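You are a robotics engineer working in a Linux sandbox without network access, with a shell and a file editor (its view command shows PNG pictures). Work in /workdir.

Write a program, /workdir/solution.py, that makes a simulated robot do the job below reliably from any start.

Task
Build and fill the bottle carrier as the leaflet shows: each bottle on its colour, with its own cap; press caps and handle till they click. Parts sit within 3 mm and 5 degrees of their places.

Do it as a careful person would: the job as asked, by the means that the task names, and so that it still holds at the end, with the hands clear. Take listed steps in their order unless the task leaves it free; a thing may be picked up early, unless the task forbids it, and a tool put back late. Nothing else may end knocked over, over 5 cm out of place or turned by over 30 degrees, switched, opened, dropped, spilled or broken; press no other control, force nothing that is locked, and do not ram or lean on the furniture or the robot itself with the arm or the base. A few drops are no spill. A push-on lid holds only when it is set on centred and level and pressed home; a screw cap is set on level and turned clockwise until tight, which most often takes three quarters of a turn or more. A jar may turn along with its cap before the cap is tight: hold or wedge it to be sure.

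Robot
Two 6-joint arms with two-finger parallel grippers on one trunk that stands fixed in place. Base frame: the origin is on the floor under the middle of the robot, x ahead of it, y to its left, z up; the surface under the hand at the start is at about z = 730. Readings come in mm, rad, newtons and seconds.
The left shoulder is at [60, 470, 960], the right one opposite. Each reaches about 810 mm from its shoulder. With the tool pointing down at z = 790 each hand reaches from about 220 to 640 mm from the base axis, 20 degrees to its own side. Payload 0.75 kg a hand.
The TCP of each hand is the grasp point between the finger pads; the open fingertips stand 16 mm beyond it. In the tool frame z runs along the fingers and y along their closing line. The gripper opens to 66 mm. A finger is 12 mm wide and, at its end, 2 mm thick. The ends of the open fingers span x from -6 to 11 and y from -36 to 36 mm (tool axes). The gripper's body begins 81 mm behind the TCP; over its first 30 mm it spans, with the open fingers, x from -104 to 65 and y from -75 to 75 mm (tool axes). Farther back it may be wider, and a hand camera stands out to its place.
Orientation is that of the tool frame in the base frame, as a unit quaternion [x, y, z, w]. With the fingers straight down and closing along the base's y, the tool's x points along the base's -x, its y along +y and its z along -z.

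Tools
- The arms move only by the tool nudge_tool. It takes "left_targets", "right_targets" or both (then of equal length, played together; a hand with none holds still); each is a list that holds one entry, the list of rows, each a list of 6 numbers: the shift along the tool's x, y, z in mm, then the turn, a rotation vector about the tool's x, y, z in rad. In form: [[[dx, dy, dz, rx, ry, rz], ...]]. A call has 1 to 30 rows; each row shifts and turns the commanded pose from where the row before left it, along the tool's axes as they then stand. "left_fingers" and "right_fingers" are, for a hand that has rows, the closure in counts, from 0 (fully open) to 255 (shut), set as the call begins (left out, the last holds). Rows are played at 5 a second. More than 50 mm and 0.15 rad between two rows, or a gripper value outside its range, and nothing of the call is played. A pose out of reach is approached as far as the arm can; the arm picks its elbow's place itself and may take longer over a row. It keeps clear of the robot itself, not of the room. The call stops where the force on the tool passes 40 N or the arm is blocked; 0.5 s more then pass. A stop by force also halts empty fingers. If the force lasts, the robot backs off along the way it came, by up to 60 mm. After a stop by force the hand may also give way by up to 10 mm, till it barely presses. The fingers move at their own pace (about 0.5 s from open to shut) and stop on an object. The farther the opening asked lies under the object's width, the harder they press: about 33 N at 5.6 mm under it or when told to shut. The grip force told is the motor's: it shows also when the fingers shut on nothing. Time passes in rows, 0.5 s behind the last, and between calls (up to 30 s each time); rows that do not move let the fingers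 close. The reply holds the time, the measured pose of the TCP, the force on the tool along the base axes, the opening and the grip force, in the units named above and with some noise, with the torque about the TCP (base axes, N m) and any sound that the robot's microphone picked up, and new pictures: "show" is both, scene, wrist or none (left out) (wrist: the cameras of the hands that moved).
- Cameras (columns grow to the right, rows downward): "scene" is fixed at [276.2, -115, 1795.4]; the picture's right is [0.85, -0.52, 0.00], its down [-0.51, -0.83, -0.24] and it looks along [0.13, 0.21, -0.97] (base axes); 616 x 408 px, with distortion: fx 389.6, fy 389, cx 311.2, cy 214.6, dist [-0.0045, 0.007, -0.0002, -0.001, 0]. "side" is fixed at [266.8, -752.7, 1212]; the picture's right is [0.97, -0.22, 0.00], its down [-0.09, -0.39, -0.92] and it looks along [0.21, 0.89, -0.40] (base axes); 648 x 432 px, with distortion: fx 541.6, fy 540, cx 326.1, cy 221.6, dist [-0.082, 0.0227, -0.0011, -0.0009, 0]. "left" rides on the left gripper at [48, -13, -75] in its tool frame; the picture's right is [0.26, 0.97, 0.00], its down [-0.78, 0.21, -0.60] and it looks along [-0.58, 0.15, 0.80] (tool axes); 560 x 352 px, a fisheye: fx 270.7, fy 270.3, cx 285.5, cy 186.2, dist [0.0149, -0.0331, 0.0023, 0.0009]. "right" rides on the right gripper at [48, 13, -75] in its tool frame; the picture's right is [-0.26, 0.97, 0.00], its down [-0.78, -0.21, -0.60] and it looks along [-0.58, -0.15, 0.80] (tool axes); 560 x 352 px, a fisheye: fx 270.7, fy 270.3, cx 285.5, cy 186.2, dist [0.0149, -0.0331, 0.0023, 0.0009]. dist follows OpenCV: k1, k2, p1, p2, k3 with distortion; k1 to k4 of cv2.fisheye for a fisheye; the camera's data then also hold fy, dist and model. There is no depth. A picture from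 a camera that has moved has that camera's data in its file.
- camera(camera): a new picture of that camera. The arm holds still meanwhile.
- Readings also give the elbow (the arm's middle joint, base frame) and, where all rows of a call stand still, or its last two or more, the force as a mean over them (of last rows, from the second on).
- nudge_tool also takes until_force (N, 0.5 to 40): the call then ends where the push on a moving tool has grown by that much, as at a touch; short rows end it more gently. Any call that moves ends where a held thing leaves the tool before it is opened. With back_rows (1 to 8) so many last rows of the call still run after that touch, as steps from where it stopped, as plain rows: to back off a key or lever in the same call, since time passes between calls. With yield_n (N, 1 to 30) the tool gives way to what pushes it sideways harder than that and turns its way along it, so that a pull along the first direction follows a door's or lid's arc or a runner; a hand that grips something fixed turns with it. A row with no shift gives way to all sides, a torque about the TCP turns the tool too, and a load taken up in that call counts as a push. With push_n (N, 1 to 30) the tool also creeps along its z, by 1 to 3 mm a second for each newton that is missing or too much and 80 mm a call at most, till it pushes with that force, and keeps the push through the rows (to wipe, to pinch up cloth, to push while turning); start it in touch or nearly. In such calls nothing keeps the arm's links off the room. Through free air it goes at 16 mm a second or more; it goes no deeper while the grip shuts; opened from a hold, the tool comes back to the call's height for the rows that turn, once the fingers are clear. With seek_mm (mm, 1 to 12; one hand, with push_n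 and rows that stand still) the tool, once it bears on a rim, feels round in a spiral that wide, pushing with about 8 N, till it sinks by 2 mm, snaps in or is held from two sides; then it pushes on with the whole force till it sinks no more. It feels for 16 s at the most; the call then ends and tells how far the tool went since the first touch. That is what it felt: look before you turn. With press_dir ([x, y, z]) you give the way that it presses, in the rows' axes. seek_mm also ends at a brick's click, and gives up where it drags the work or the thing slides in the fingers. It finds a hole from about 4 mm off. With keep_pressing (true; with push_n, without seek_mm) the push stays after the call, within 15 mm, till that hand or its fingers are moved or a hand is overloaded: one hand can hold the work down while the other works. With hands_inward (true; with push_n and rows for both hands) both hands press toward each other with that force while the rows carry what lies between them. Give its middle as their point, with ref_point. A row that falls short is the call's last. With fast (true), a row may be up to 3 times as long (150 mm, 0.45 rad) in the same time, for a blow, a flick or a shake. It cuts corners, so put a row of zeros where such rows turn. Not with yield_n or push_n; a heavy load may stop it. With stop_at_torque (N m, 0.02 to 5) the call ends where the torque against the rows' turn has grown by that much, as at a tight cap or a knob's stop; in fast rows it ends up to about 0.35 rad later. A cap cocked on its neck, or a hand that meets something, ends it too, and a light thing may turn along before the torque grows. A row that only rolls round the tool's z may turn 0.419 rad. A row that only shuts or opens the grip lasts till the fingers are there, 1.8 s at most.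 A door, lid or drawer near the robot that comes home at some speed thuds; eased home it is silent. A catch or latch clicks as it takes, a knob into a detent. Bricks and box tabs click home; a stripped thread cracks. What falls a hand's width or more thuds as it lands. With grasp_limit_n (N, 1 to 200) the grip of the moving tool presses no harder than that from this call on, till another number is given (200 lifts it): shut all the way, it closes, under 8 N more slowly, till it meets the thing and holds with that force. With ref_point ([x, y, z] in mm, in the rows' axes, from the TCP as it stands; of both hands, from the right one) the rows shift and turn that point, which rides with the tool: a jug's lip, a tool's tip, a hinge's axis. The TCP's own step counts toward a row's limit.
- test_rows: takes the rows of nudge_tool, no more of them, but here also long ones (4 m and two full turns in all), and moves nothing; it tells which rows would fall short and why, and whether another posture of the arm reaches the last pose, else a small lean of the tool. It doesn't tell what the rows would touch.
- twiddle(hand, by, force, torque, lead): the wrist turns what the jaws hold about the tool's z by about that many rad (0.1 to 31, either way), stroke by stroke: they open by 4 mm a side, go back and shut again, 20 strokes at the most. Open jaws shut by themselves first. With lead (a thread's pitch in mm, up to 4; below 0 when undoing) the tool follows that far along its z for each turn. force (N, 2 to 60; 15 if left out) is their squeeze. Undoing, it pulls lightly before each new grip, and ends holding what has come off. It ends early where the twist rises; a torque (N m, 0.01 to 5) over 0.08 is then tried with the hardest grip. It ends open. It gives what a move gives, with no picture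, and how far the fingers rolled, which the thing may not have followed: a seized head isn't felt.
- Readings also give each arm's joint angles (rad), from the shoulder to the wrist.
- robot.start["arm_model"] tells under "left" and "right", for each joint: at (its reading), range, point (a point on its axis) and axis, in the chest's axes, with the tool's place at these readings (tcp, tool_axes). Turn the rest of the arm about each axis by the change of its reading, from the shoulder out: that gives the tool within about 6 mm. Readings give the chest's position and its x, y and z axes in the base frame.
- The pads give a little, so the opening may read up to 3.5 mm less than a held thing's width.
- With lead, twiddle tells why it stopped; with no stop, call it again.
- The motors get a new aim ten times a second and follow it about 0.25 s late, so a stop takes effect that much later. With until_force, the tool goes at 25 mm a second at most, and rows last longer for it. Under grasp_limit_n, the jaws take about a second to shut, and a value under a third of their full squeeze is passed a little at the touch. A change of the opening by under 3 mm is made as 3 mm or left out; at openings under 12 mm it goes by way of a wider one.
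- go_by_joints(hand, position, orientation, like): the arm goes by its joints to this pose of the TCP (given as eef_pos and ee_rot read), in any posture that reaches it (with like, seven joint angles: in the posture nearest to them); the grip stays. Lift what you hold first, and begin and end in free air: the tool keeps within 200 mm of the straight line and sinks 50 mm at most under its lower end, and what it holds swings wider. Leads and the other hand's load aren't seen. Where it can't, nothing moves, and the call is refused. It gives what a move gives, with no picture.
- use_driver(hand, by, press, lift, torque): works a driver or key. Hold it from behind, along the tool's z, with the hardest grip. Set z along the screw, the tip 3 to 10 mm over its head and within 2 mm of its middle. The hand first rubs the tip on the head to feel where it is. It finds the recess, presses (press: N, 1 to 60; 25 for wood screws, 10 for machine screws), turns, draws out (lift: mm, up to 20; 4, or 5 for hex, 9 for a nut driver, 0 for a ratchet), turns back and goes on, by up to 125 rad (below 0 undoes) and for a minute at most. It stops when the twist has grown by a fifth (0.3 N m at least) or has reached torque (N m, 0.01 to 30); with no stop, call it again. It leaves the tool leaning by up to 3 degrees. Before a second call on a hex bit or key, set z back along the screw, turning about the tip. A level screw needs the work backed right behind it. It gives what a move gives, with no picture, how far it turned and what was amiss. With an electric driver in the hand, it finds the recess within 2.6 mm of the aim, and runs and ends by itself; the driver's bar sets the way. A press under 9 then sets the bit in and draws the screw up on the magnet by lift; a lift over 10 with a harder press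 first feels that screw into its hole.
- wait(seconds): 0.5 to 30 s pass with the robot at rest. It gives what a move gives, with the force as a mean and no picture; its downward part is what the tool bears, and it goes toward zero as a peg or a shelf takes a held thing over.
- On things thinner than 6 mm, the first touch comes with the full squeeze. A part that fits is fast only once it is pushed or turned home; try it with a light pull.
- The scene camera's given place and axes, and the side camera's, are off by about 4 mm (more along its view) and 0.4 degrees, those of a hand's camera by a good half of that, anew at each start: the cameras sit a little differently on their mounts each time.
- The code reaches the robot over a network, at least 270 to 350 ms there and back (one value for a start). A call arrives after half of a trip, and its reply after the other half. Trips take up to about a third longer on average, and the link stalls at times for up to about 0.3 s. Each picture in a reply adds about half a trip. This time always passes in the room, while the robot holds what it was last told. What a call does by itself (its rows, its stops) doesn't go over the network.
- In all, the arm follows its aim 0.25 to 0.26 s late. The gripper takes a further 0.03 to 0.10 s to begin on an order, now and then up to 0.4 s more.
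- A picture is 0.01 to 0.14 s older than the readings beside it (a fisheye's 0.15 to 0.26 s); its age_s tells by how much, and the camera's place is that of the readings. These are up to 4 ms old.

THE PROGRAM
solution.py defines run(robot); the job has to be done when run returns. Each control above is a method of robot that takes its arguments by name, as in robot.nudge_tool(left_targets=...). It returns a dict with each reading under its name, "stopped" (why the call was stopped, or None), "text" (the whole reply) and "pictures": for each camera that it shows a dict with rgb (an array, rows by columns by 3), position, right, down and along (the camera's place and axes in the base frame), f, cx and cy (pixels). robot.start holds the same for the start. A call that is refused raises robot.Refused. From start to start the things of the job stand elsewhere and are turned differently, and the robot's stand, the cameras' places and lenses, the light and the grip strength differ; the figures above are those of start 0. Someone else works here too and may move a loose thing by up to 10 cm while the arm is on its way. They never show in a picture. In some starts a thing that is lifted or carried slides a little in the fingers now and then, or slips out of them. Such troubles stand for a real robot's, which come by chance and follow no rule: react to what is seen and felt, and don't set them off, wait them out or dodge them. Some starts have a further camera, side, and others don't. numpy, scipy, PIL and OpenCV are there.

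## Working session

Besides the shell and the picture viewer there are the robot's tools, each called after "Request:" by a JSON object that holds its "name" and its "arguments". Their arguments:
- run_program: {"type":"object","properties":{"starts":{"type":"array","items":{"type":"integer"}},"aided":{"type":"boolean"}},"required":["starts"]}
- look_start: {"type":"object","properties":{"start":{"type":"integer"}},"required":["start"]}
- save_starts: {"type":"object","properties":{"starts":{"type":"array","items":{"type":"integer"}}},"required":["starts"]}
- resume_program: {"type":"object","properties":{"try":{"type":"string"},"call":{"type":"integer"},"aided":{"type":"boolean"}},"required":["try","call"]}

Start 0 reads:
time_s: 0.0
left_eef_pos: [414.0, 316.9, 993.7]
left_ee_rot: [0.003, 1.0, 0.004, -0.007]
left_force: [-0.4, -0.3, -0.5]
left_torque: [-0.02, 0.03, 0.01]
left_grip_width: 66.0
left_gripper_force: 0.0
left_joint angles: [0.41, 0.119, 0.0, 1.644, -0.002, 1.396, 0.405]
left_elbow: [147.0, 432.0, 1251.1]
right_eef_pos: [281.6, -62.1, 1045.7]
right_ee_rot: [-0.003, 1.0, -0.005, -0.003]
right_force: [1.0, 0.3, -0.4]
right_torque: [0.01, 0.02, 0.01]
right_grip_width: 66.0
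right_gripper_force: 0.1
right_joint angles: [1.072, 0.387, 0.0, 1.082, 0.002, 1.686, 1.066]
right_elbow: [140.1, -322.0, 1215.0]
chest position: [-0.1, -0.2, 960.0]
chest axes: [[1.0, -0.0002, 0.0], [0.0002, 1.0, 0.0], [0.0, 0.0, 1.0]]
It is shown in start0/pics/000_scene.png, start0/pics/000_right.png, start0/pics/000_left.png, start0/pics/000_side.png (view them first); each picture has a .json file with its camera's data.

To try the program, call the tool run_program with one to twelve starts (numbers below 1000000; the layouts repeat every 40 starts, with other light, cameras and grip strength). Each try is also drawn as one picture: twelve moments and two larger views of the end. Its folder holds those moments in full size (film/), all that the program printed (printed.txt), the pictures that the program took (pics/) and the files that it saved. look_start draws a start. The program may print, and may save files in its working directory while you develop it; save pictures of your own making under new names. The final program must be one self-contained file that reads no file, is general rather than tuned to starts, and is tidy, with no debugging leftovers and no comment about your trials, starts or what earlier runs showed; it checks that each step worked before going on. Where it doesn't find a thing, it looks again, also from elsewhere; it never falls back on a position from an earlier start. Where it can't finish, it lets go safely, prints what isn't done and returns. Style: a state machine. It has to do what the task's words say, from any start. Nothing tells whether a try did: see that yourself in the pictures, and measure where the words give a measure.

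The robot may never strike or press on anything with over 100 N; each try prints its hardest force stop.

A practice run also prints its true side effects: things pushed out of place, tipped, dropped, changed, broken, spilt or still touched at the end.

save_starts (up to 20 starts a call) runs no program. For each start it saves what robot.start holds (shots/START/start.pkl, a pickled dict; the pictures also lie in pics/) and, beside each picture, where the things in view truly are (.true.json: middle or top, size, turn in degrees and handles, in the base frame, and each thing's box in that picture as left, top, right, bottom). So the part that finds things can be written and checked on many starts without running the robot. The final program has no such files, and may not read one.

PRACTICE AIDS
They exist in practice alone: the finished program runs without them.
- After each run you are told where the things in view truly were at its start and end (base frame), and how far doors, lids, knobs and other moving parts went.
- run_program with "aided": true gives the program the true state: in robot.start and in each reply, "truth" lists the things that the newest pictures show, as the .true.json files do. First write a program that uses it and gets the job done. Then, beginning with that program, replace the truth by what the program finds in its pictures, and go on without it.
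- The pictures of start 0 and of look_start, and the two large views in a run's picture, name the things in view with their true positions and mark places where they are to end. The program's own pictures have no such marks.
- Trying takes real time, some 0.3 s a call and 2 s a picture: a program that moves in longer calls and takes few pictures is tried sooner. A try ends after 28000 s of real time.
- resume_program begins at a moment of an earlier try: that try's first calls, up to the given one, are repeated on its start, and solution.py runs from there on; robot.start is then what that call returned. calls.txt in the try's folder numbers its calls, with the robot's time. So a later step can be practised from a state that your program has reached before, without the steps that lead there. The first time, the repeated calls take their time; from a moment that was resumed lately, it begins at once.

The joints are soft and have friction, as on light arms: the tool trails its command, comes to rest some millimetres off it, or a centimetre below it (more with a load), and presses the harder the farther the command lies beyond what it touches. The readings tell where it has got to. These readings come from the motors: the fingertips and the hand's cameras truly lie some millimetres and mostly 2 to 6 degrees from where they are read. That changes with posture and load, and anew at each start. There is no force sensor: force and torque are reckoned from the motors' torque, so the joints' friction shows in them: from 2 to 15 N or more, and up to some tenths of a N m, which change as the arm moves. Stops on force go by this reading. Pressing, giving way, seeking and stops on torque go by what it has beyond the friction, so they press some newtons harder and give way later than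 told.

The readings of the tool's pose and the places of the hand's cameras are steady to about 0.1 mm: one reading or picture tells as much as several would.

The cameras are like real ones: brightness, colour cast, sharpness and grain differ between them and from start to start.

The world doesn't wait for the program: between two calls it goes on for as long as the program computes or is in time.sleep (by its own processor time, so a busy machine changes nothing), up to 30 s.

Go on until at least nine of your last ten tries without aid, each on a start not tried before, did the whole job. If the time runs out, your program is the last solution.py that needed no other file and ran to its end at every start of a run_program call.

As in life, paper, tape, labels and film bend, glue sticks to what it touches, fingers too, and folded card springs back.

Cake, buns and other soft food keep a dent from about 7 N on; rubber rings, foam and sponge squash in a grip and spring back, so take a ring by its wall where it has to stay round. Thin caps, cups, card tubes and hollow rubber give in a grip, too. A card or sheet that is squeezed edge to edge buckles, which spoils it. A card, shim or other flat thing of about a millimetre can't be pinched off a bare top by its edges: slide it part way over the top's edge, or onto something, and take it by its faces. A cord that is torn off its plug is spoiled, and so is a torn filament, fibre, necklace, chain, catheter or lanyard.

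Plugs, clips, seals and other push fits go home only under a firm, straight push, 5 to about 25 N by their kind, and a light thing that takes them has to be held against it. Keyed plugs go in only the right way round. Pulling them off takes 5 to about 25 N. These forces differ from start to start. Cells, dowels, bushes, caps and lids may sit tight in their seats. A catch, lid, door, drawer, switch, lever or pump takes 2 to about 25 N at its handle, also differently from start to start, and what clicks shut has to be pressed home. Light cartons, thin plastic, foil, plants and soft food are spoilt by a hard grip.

```bash
cd /workdir; ls -laR . | head -50; nproc; free -g; python3 --version
```

```text
.:
total 16
drwxr-xr-x  4 agent agent 4096 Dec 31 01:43 .
drwxr-xr-x 22 root  root  4096 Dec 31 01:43 ..
drwxr-xr-x  2 agent agent 4096 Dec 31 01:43 pics
drwxr-xr-x  3 agent agent 4096 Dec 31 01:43 start0

./pics:
total 8
drwxr-xr-x 2 agent agent 4096 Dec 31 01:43 .
drwxr-xr-x 4 agent agent 4096 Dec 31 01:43 ..

./start0:
total 12
drwxr-xr-x 3 agent agent 4096 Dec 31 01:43 .
drwxr-xr-x 4 agent agent 4096 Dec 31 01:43 ..
drwxr-xr-x 2 agent agent 4096 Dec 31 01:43 pics

./start0/pics:
total 1460
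drwxr-xr-x 2 agent agent   4096 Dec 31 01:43 .
drwxr-xr-x 3 agent agent   4096 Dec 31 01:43 ..
-rw-r--r-- 1 agent agent    271 Jan  1  1970 000_left.json
-rw-r--r-- 1 agent agent 329882 Jan  1  1970 000_left.png
-rw-r--r-- 1 agent agent    272 Jan  1  1970 000_right.json
-rw-r--r-- 1 agent agent 251383 Jan  1  1970 000_right.png
-rw-r--r-- 1 agent agent    275 Jan  1  1970 000_scene.json
-rw-r--r-- 1 agent agent 427575 Jan  1  1970 000_scene.png
-rw-r--r-- 1 agent agent    274 Jan  1  1970 000_side.json
-rw-r--r-- 1 agent agent 454059 Jan  1  1970 000_side.png
2
               total        used        free      shared  buff/cache   available
Mem:               3           0           3           0           0           3
Swap:              0           0           0
Python 3.13.15
```

View /workdir/start0/pics/000_scene.png

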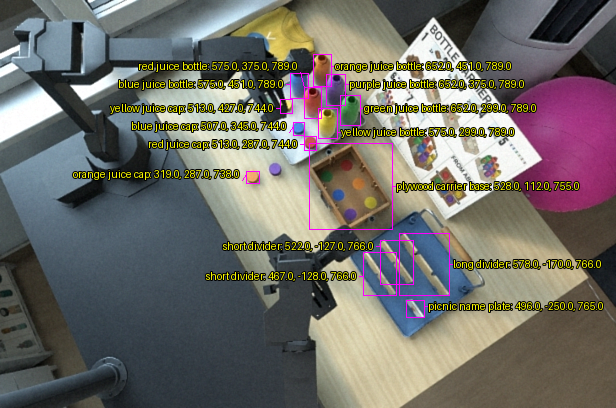

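View /workdir/start0/pics/000_right.png

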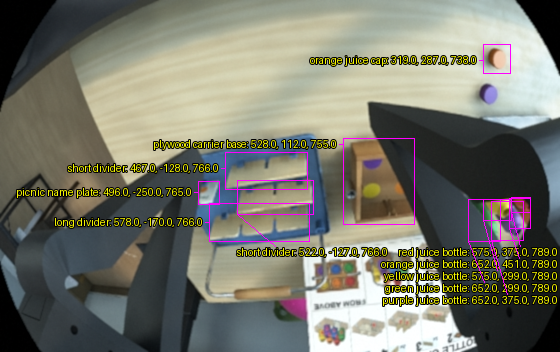

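View /workdir/start0/pics/000_left.png

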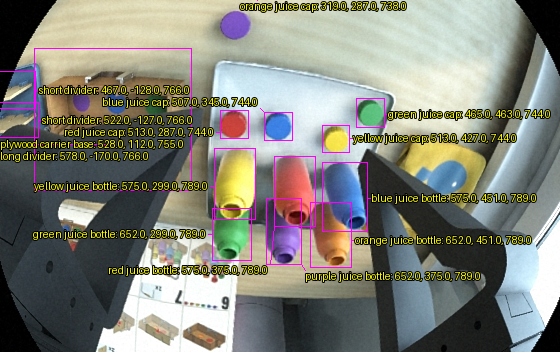

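View /workdir/start0/pics/000_side.png

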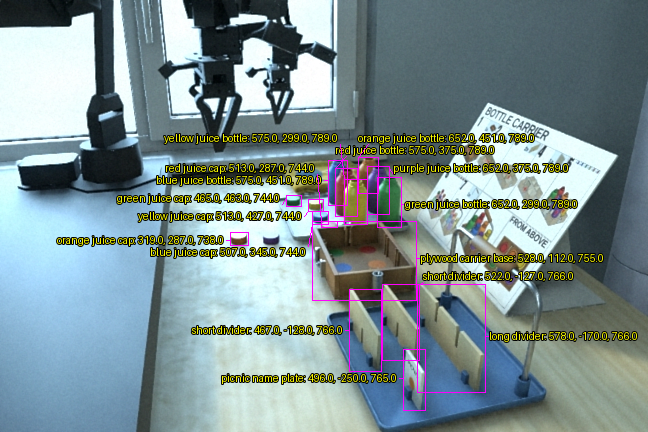

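Request:
{"name": "save_starts", "arguments": {"starts": [0,1,2,3,4,5,6,7,8,9,10,11,12,13,14,15,16,17,18,19]}}

```text
shots/0: start.pkl, pics/000_scene.true.json, pics/000_right.true.json, pics/000_left.true.json, pics/000_side.true.json
shots/1: start.pkl, pics/000_scene.true.json, pics/000_right.true.json, pics/000_left.true.json, pics/000_side.true.json
shots/2: start.pkl, pics/000_scene.true.json, pics/000_right.true.json, pics/000_left.true.json, pics/000_side.true.json
shots/3: start.pkl, pics/000_scene.true.json, pics/000_right.true.json, pics/000_left.true.json, pics/000_side.true.json
shots/4: start.pkl, pics/000_scene.true.json, pics/000_right.true.json, pics/000_left.true.json, pics/000_side.true.json
shots/5: start.pkl, pics/000_scene.true.json, pics/000_right.true.json, pics/000_left.true.json, pics/000_side.true.json
shots/6: start.pkl, pics/000_scene.true.json, pics/000_right.true.json, pics/000_left.true.json, pics/000_side.true.json
shots/7: start.pkl, pics/000_scene.true.json, pics/000_right.true.json, pics/000_left.true.json, pics/000_side.true.json
shots/8: start.pkl, pics/000_scene.true.json, pics/000_right.true.json, pics/000_left.true.json, pics/000_side.true.json
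shots/9: start.pkl, pics/000_scene.true.json, pics/000_right.true.json, pics/000_left.true.json, pics/000_side.true.json
shots/10: start.pkl, pics/000_scene.true.json, pics/000_right.true.json, pics/000_left.true.json, pics/000_side.true.json
shots/11: start.pkl, pics/000_scene.true.json, pics/000_right.true.json, pics/000_left.true.json, pics/000_side.true.json
shots/12: start.pkl, pics/000_scene.true.json, pics/000_right.true.json, pics/000_left.true.json, pics/000_side.true.json
shots/13: start.pkl, pics/000_scene.true.json, pics/000_right.true.json, pics/000_left.true.json, pics/000_side.true.json
shots/14: start.pkl, pics/000_scene.true.json, pics/000_right.true.json, pics/000_left.true.json, pics/000_side.true.json
shots/15: start.pkl, pics/000_scene.true.json, pics/000_right.true.json, pics/000_left.true.json, pics/000_side.true.json
shots/16: start.pkl, pics/000_scene.true.json, pics/000_right.true.json, pics/000_left.true.json, pics/000_side.true.json
shots/17: start.pkl, pics/000_scene.true.json, pics/000_right.true.json, pics/000_left.true.json, pics/000_side.true.json
shots/18: start.pkl, pics/000_scene.true.json, pics/000_right.true.json, pics/000_left.true.json, pics/000_side.true.json
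shots/19: start.pkl, pics/000_scene.true.json, pics/000_right.true.json, pics/000_left.true.json, pics/000_side.true.json
```

```bash
cd /workdir; cat start0/pics/*.json; pip list 2>/dev/null
```

```text
{"position": [368.1, 303.0, 1070.0], "right": [-0.2531, 0.9674, 0.0123], "down": [0.786, 0.1982, 0.5856], "along": [0.5641, 0.1578, -0.8105], "f": 270.7, "cx": 285.5, "cy": 186.2, "fy": 270.3, "dist": [0.0149, -0.0331, 0.0023, 0.0009], "model": "fisheye", "age_s": 0.203}{"position": [234.7, -48.7, 1120.5], "right": [0.2499, 0.9682, -0.0129], "down": [0.7825, -0.194, 0.5917], "along": [0.5704, -0.158, -0.8061], "f": 270.7, "cx": 285.5, "cy": 186.2, "fy": 270.3, "dist": [0.0149, -0.0331, 0.0023, 0.0009], "model": "fisheye", "age_s": 0.188}{"position": [276.2, -115.0, 1795.4], "right": [0.8527, -0.5225, 0.0], "down": [-0.5069, -0.8273, -0.2421], "along": [0.1265, 0.2065, -0.9702], "f": 389.6, "cx": 311.2, "cy": 214.6, "fy": 389.0, "dist": [-0.0045, 0.007, -0.0002, -0.001, 0], "model": "radial", "age_s": 0.107}{"position": [266.8, -752.7, 1212.0], "right": [0.9745, -0.2243, 0.0], "down": [-0.0889, -0.386, -0.9182], "along": [0.206, 0.8948, -0.3961], "f": 541.6, "cx": 326.1, "cy": 221.6, "fy": 540.0, "dist": [-0.082, 0.0227, -0.0011, -0.0009, 0], "model": "radial", "age_s": 0.088}
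```

Request:
{"name": "save_starts", "arguments": {"starts": [20,21,22,23,24,25,26,27,28,29,30,31,32,33,34,35,36,37,38,39]}}

```text
shots/20: start.pkl, pics/000_scene.true.json, pics/000_right.true.json, pics/000_left.true.json, pics/000_side.true.json
shots/21: start.pkl, pics/000_scene.true.json, pics/000_right.true.json, pics/000_left.true.json, pics/000_side.true.json
shots/22: start.pkl, pics/000_scene.true.json, pics/000_right.true.json, pics/000_left.true.json, pics/000_side.true.json
shots/23: start.pkl, pics/000_scene.true.json, pics/000_right.true.json, pics/000_left.true.json, pics/000_side.true.json
shots/24: start.pkl, pics/000_scene.true.json, pics/000_right.true.json, pics/000_left.true.json, pics/000_side.true.json
shots/25: start.pkl, pics/000_scene.true.json, pics/000_right.true.json, pics/000_left.true.json, pics/000_side.true.json
shots/26: start.pkl, pics/000_scene.true.json, pics/000_right.true.json, pics/000_left.true.json, pics/000_side.true.json
shots/27: start.pkl, pics/000_scene.true.json, pics/000_right.true.json, pics/000_left.true.json, pics/000_side.true.json
shots/28: start.pkl, pics/000_scene.true.json, pics/000_right.true.json, pics/000_left.true.json, pics/000_side.true.json
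shots/29: start.pkl, pics/000_scene.true.json, pics/000_right.true.json, pics/000_left.true.json, pics/000_side.true.json
shots/30: start.pkl, pics/000_scene.true.json, pics/000_right.true.json, pics/000_left.true.json, pics/000_side.true.json
shots/31: start.pkl, pics/000_scene.true.json, pics/000_right.true.json, pics/000_left.true.json, pics/000_side.true.json
shots/32: start.pkl, pics/000_scene.true.json, pics/000_right.true.json, pics/000_left.true.json, pics/000_side.true.json
shots/33: start.pkl, pics/000_scene.true.json, pics/000_right.true.json, pics/000_left.true.json, pics/000_side.true.json
shots/34: start.pkl, pics/000_scene.true.json, pics/000_right.true.json, pics/000_left.true.json, pics/000_side.true.json
shots/35: start.pkl, pics/000_scene.true.json, pics/000_right.true.json, pics/000_left.true.json, pics/000_side.true.json
shots/36: start.pkl, pics/000_scene.true.json, pics/000_right.true.json, pics/000_left.true.json, pics/000_side.true.json
shots/37: start.pkl, pics/000_scene.true.json, pics/000_right.true.json, pics/000_left.true.json, pics/000_side.true.json
shots/38: start.pkl, pics/000_scene.true.json, pics/000_right.true.json, pics/000_left.true.json, pics/000_side.true.json
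shots/39: start.pkl, pics/000_scene.true.json, pics/000_right.true.json, pics/000_left.true.json, pics/000_side.true.json
```

```bash
cd /workdir; ls -la shots/0 shots/0/pics; cat shots/0/pics/000_scene.true.json; python3 -c "
import pickle
d=pickle.load(open('shots/0/start.pkl','rb'))
for k,v in d.items():
    if k=='pictures':
        for c,p in v.items():
            print(c,{kk:(vv if kk!='rgb' else vv.shape) for kk,vv in p.items()})
    else: print(k,repr(v))
"; python3 -c "
import numpy, scipy, PIL, cv2; print(numpy.__version__, scipy.__version__, PIL.__version__, cv2.__version__)
import importlib.metadata as m
print([ (d.metadata['Name'], d.version) for d in m.distributions()])"; which gcc g++ cc
```

```text
shots/0:
total 2732
drwxr-xr-x  3 agent agent    4096 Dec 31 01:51 .
drwxr-xr-x 42 agent agent    4096 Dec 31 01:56 ..
drwxr-xr-x  2 agent agent    4096 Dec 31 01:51 pics
-rw-r--r--  1 agent agent 2781976 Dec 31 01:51 start.pkl

shots/0/pics:
total 1448
drwxr-xr-x 2 agent agent   4096 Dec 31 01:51 .
drwxr-xr-x 3 agent agent   4096 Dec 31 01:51 ..
-rw-r--r-- 1 agent agent    271 Jan  1  1970 000_left.json
-rw-r--r-- 1 agent agent 321148 Jan  1  1970 000_left.png
-rw-r--r-- 1 agent agent   2802 Jan  1  1970 000_left.true.json
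-rw-r--r-- 1 agent agent    272 Jan  1  1970 000_right.json
-rw-r--r-- 1 agent agent 240896 Jan  1  1970 000_right.png
-rw-r--r-- 1 agent agent   2692 Jan  1  1970 000_right.true.json
-rw-r--r-- 1 agent agent    275 Jan  1  1970 000_scene.json
-rw-r--r-- 1 agent agent 423275 Jan  1  1970 000_scene.png
-rw-r--r-- 1 agent agent   2802 Jan  1  1970 000_scene.true.json
-rw-r--r-- 1 agent agent    274 Jan  1  1970 000_side.json
-rw-r--r-- 1 agent agent 449833 Jan  1  1970 000_side.png
-rw-r--r-- 1 agent agent   2839 Jan  1  1970 000_side.true.json
{"time_s": 0.0, "things": [{"name": "plywood carrier base", "centre": [528.0, 112.0, 755.0], "size": [239.0, 153.0, 50.0], "yaw": -91.0, "tilt": 0, "foot_top_z": [730.0, 780.0], "box": [309, 143, 392, 229]}, {"name": "long divider", "centre": [578.0, -170.0, 766.0], "size": [186.0, 5.0, 60.0], "yaw": -88.0, "tilt": 0, "foot_top_z": [736.0, 796.0], "box": [399, 233, 449, 295]}, {"name": "short divider", "centre": [522.0, -127.0, 766.0], "size": [126.0, 5.0, 60.0], "yaw": -88.0, "tilt": 0, "foot_top_z": [736.0, 796.0], "box": [380, 240, 413, 284]}, {"name": "short divider", "centre": [467.0, -128.0, 766.0], "size": [126.0, 5.0, 60.0], "yaw": -88.0, "tilt": 0, "foot_top_z": [736.0, 796.0], "box": [363, 252, 396, 295]}, {"name": "picnic name plate", "centre": [496.0, -250.0, 765.0], "size": [50.0, 4.0, 58.0], "yaw": -88.0, "tilt": 0, "foot_top_z": [736.0, 794.0], "box": [406, 300, 424, 317]}, {"name": "red juice bottle", "centre": [575.0, 375.0, 789.0], "size": [50.0, 50.0, 106.0], "yaw": -90.0, "tilt": 0, "foot_top_z": [736.0, 842.0], "box": [304, 87, 321, 118]}, {"name": "orange juice bottle", "centre": [652.0, 451.0, 789.0], "size": [50.0, 50.0, 106.0], "yaw": -90.0, "tilt": 0, "foot_top_z": [736.0, 842.0], "box": [313, 54, 331, 86]},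 {"name": "yellow juice bottle", "centre": [575.0, 299.0, 789.0], "size": [50.0, 50.0, 106.0], "yaw": -90.0, "tilt": 0, "foot_top_z": [736.0, 842.0], "box": [318, 108, 337, 138]}, {"name": "green juice bottle", "centre": [652.0, 299.0, 789.0], "size": [50.0, 50.0, 106.0], "yaw": -90.0, "tilt": 0, "foot_top_z": [736.0, 842.0], "box": [340, 95, 360, 125]}, {"name": "blue juice bottle", "centre": [575.0, 451.0, 789.0], "size": [50.0, 50.0, 106.0], "yaw": -90.0, "tilt": 0, "foot_top_z": [736.0, 842.0], "box": [290, 73, 308, 98]}, {"name": "purple juice bottle", "centre": [652.0, 375.0, 789.0], "size": [50.0, 50.0, 106.0], "yaw": -90.0, "tilt": 0, "foot_top_z": [736.0, 842.0], "box": [326, 74, 345, 105]}, {"name": "red juice cap", "centre": [513.0, 287.0, 744.0], "size": [35.0, 35.0, 16.0], "yaw": -90.0, "tilt": 0, "foot_top_z": [736.0, 752.0], "box": [304, 136, 316, 150]}, {"name": "orange juice cap", "centre": [319.0, 287.0, 738.0], "size": [35.0, 35.0, 16.0], "yaw": -78.0, "tilt": 0, "foot_top_z": [730.0, 746.0], "box": [246, 171, 259, 183]}, {"name": "yellow juice cap", "centre": [513.0, 427.0, 744.0], "size": [35.0, 35.0, 16.0], "yaw": -90.0, "tilt": 0, "foot_top_z": [736.0, 752.0], "box": [280, 99, 292, 113]}, {"name": "green juice cap", "centre": [465.0, 463.0, 744.0], "size": [35.0, 35.0, 16.0], "yaw": -90.0, "tilt": 0, "foot_top_z": [736.0, 752.0]}, {"name": "blue juice cap", "centre": [507.0, 345.0, 744.0], "size": [35.0, 35.0, 16.0], "yaw": -23.0, "tilt": 0, "foot_top_z": [736.0, 752.0], "box": [293, 122, 304, 135]}]}stopped None
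text 'time_s: 0.0\nleft_eef_pos: [414.0, 316.9, 993.7]\nleft_ee_rot: [0.003, 1.0, 0.004, -0.007]\nleft_force: [-0.4, -0.3, -0.5]\nleft_torque: [-0.02, 0.03, 0.01]\nleft_grip_width: 66.0\nleft_gripper_force: 0.0\nleft_joint angles: [0.41, 0.119, 0.0, 1.644, -0.002, 1.396, 0.405]\nleft_elbow: [147.0, 432.0, 1251.1]\nright_eef_pos: [281.6, -62.1, 1045.7]\nright_ee_rot: [-0.003, 1.0, -0.005, -0.003]\nright_force: [1.0, 0.3, -0.4]\nright_torque: [0.01, 0.02, 0.01]\nright_grip_width: 66.0\nright_gripper_force: 0.1\nright_joint angles: [1.072, 0.387, 0.0, 1.082, 0.002, 1.686, 1.066]\nright_elbow: [140.1, -322.0, 1215.0]\nchest position: [-0.1, -0.2, 960.0]\nchest axes: [[1.0, -0.0002, 0.0], [0.0002, 1.0, 0.0], [0.0, 0.0, 1.0]]'
time_s 0.0
left_eef_pos [414.0, 316.9, 993.7]
left_ee_rot [0.003, 1.0, 0.004, -0.007]
left_force [-0.4, -0.3, -0.5]
left_torque [-0.02, 0.03, 0.01]
left_grip_width 66.0
left_gripper_force 0.0
left_joint angles [0.41, 0.119, 0.0, 1.644, -0.002, 1.396, 0.405]
left_elbow [147.0, 432.0, 1251.1]
right_eef_pos [281.6, -62.1, 1045.7]
right_ee_rot [-0.003, 1.0, -0.005, -0.003]
right_force [1.0, 0.3, -0.4]
right_torque [0.01, 0.02, 0.01]
right_grip_width 66.0
right_gripper_force 0.1
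right_joint angles [1.072, 0.387, 0.0, 1.082, 0.002, 1.686, 1.066]
right_elbow [140.1, -322.0, 1215.0]
chest position [-0.1, -0.2, 960.0]
chest axes [[1.0, -0.0002, 0.0], [0.0002, 1.0, 0.0], [0.0, 0.0, 1.0]]
scene {'position': array([ 276.2, -115. , 1795.4]), 'right': array([ 0.8527, -0.5225,  0.    ]), 'down': array([-0.5069, -0.8273, -0.2421]), 'along': array([ 0.1265,  0.2065, -0.9702]), 'f': 389.6, 'cx': 311.2, 'cy': 214.6, 'fy': 389.0, 'dist': array([-0.0045,  0.007 , -0.0002, -0.001 ,  0.    ]), 'model': 'radial', 'age_s': 0.107, 'rgb': (408, 616, 3)}
right {'position': array([ 234.7,  -48.7, 1120.5]), 'right': array([ 0.2499,  0.9682, -0.0129]), 'down': array([ 0.7825, -0.194 ,  0.5917]), 'along': array([ 0.5704, -0.158 , -0.8061]), 'f': 270.7, 'cx': 285.5, 'cy': 186.2, 'fy': 270.3, 'dist': array([ 0.0149, -0.0331,  0.0023,  0.0009]), 'model': 'fisheye', 'age_s': 0.188, 'rgb': (352, 560, 3)}
left {'position': array([ 368.1,  303. , 1070. ]), 'right': array([-0.2531,  0.9674,  0.0123]), 'down': array([0.786 , 0.1982, 0.5856]), 'along': array([ 0.5641,  0.1578, -0.8105]), 'f': 270.7, 'cx': 285.5, 'cy': 186.2, 'fy': 270.3, 'dist': array([ 0.0149, -0.0331,  0.0023,  0.0009]), 'model': 'fisheye', 'age_s': 0.203, 'rgb': (352, 560, 3)}
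side {'position': array([ 266.8, -752.7, 1212. ]), 'right': array([ 0.9745, -0.2243,  0.    ]), 'down': array([-0.0889, -0.386 , -0.9182]), 'along': array([ 0.206 ,  0.8948, -0.3961]), 'f': 541.6, 'cx': 326.1, 'cy': 221.6, 'fy': 540.0, 'dist': array([-0.082 ,  0.0227, -0.0011, -0.0009,  0.    ]), 'model': 'radial', 'age_s': 0.088, 'rgb': (432, 648, 3)}
arm_model {'left': {'at': [0.40945, 0.11833, 0.0, 1.6448, -0.00157, 1.39609, 0.40457], 'range': [[-3.05433, 3.05433], [-1.81514, 1.22173], [0.0, 0.0], [0.03491, 3.10669], [-3.05433, 3.05433], [-1.8326, 2.19911], [-3.05433, 3.05433]], 'point': [[60.0, 470.0, -48.0], [60.0, 470.0, 0.0], [60.0, 470.0, 0.0], [146.7, 432.4, 290.9], [326.8, 354.2, 252.7], [416.9, 315.2, 233.5], [415.2, 316.0, 128.8]], 'axis': [[0.0, 0.0, -1.0], [0.3981, 0.9174, 0.0], [0.0, 0.0, 0.0], [0.3981, 0.9174, 0.0], [-0.9005, 0.3907, 0.1911], [0.3983, 0.9172, 0.0016], [0.0155, -0.0084, 0.9998]], 'slides': [False, False, False, False, False, False, False], 'tcp': [413.8, 316.8, 33.8], 'tool_axes': [[-0.9999, 0.0043, 0.0147], [0.0044, 1.0, 0.0084], [-0.0147, 0.0084, -0.9999]]}, 'right': {'at': [1.07233, 0.38746, 0.0, 1.08245, 0.00209, 1.68546, 1.06675], 'range': [[-3.05433, 3.05433], [-1.81514, 1.22173], [0.0, 0.0], [0.03491, 3.10669], [-3.05433, 3.05433], [-1.8326, 2.19911], [-3.05433, 3.05433]], 'point': [[60.0, -470.0, -48.1], [60.0, -470.0, 0.0], [60.0, -470.0, 0.0], [140.5, -322.0, 255.3], [235.6, -147.3, 275.4], [283.2, -59.9, 285.5], [282.3, -61.0, 180.8]], 'axis': [[0.0, 0.0, 1.0], [-0.8783, 0.478, 0.0], [0.0, 0.0, 0.0], [-0.8783, 0.478, 0.0], [0.4756, 0.8739, 0.1008], [-0.8784, 0.4778, 0.0021], [-0.0083, -0.011, -0.9999]], 'slides': [False, False, False, False, False, False, False], 'tcp': [281.6, -62.1, 85.8], 'tool_axes': [[-1.0, -0.005, 0.0076],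 [-0.0051, 0.9999, -0.011], [-0.0076, -0.011, -0.9999]]}}
2.3.5 1.16.1 12.3.0 4.12.0
[('opencv-python-headless', '4.12.0.88'), ('PyOpenGL', '3.1.10'), ('scipy', '1.16.1'), ('pillow', '12.3.0'), ('fsspec', '2024.12.0'), ('numpy', '2.3.5'), ('absl-py', '2.2.2'), ('glfw', '2.10.0'), ('mujoco', '3.10.0'), ('etils', '1.12.0'), ('typing_extensions', '4.15.0'), ('importlib_resources', '6.4.4'), ('zipp', '3.21.0')]which: no gcc in (/usr/local/sbin:/usr/local/bin:/usr/sbin:/usr/bin:/sbin:/bin)
which: no g++ in (/usr/local/sbin:/usr/local/bin:/usr/sbin:/usr/bin:/sbin:/bin)
which: no cc in (/usr/local/sbin:/usr/local/bin:/usr/sbin:/usr/bin:/sbin:/bin)
```

```bash
cd /workdir; mkdir -p dev view; cat > dev/mont.py <<'E'
import sys, cv2, numpy as np
def mont(files, cols, out, scale=1.0, labels=None):
    ims=[cv2.imread(f) if isinstance(f,str) else f for f in files]
    h=max(i.shape[0] for i in ims); w=max(i.shape[1] for i in ims)
    rows=(len(ims)+cols-1)//cols
    M=np.zeros((rows*h,cols*w,3),np.uint8)
    for k,i in enumerate(ims):
        i=i.copy()
        if labels: cv2.putText(i,str(labels[k]),(4,16),0,0.55,(0,255,255),2)
        M[k//cols*h:k//cols*h+i.shape[0],k%cols*w:k%cols*w+i.shape[1]]=i
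    if scale!=1: M=cv2.resize(M,None,fx=scale,fy=scale,interpolation=cv2.INTER_CUBIC if scale>1 else cv2.INTER_AREA)
    cv2.imwrite(out,M)
if __name__=='__main__':
    out=sys.argv[1]; cols=int(sys.argv[2]); sc=float(sys.argv[3]); fs=sys.argv[4:]
    mont(fs,cols,out,sc,[f.split('/')[-1][:-4] if 'shots' not in f else f.split('/')[1] for f in fs])
E
python3 dev/mont.py view/a.png 3 1 shots/{0..11}/pics/000_scene.png
python3 - <<'E'
import cv2
i=cv2.imread('/workdir/shots/0/pics/000_scene.png')
cv2.imwrite('/workdir/view/b.png',cv2.resize(i[0:360,230:560],None,fx=4,fy=4,interpolation=cv2.INTER_CUBIC))
i=cv2.imread('/workdir/shots/0/pics/000_side.png')
cv2.imwrite('/workdir/view/c.png',cv2.resize(i[90:432,280:620],None,fx=4,fy=4,interpolation=cv2.INTER_CUBIC))
E
```

```text
(no output)
```

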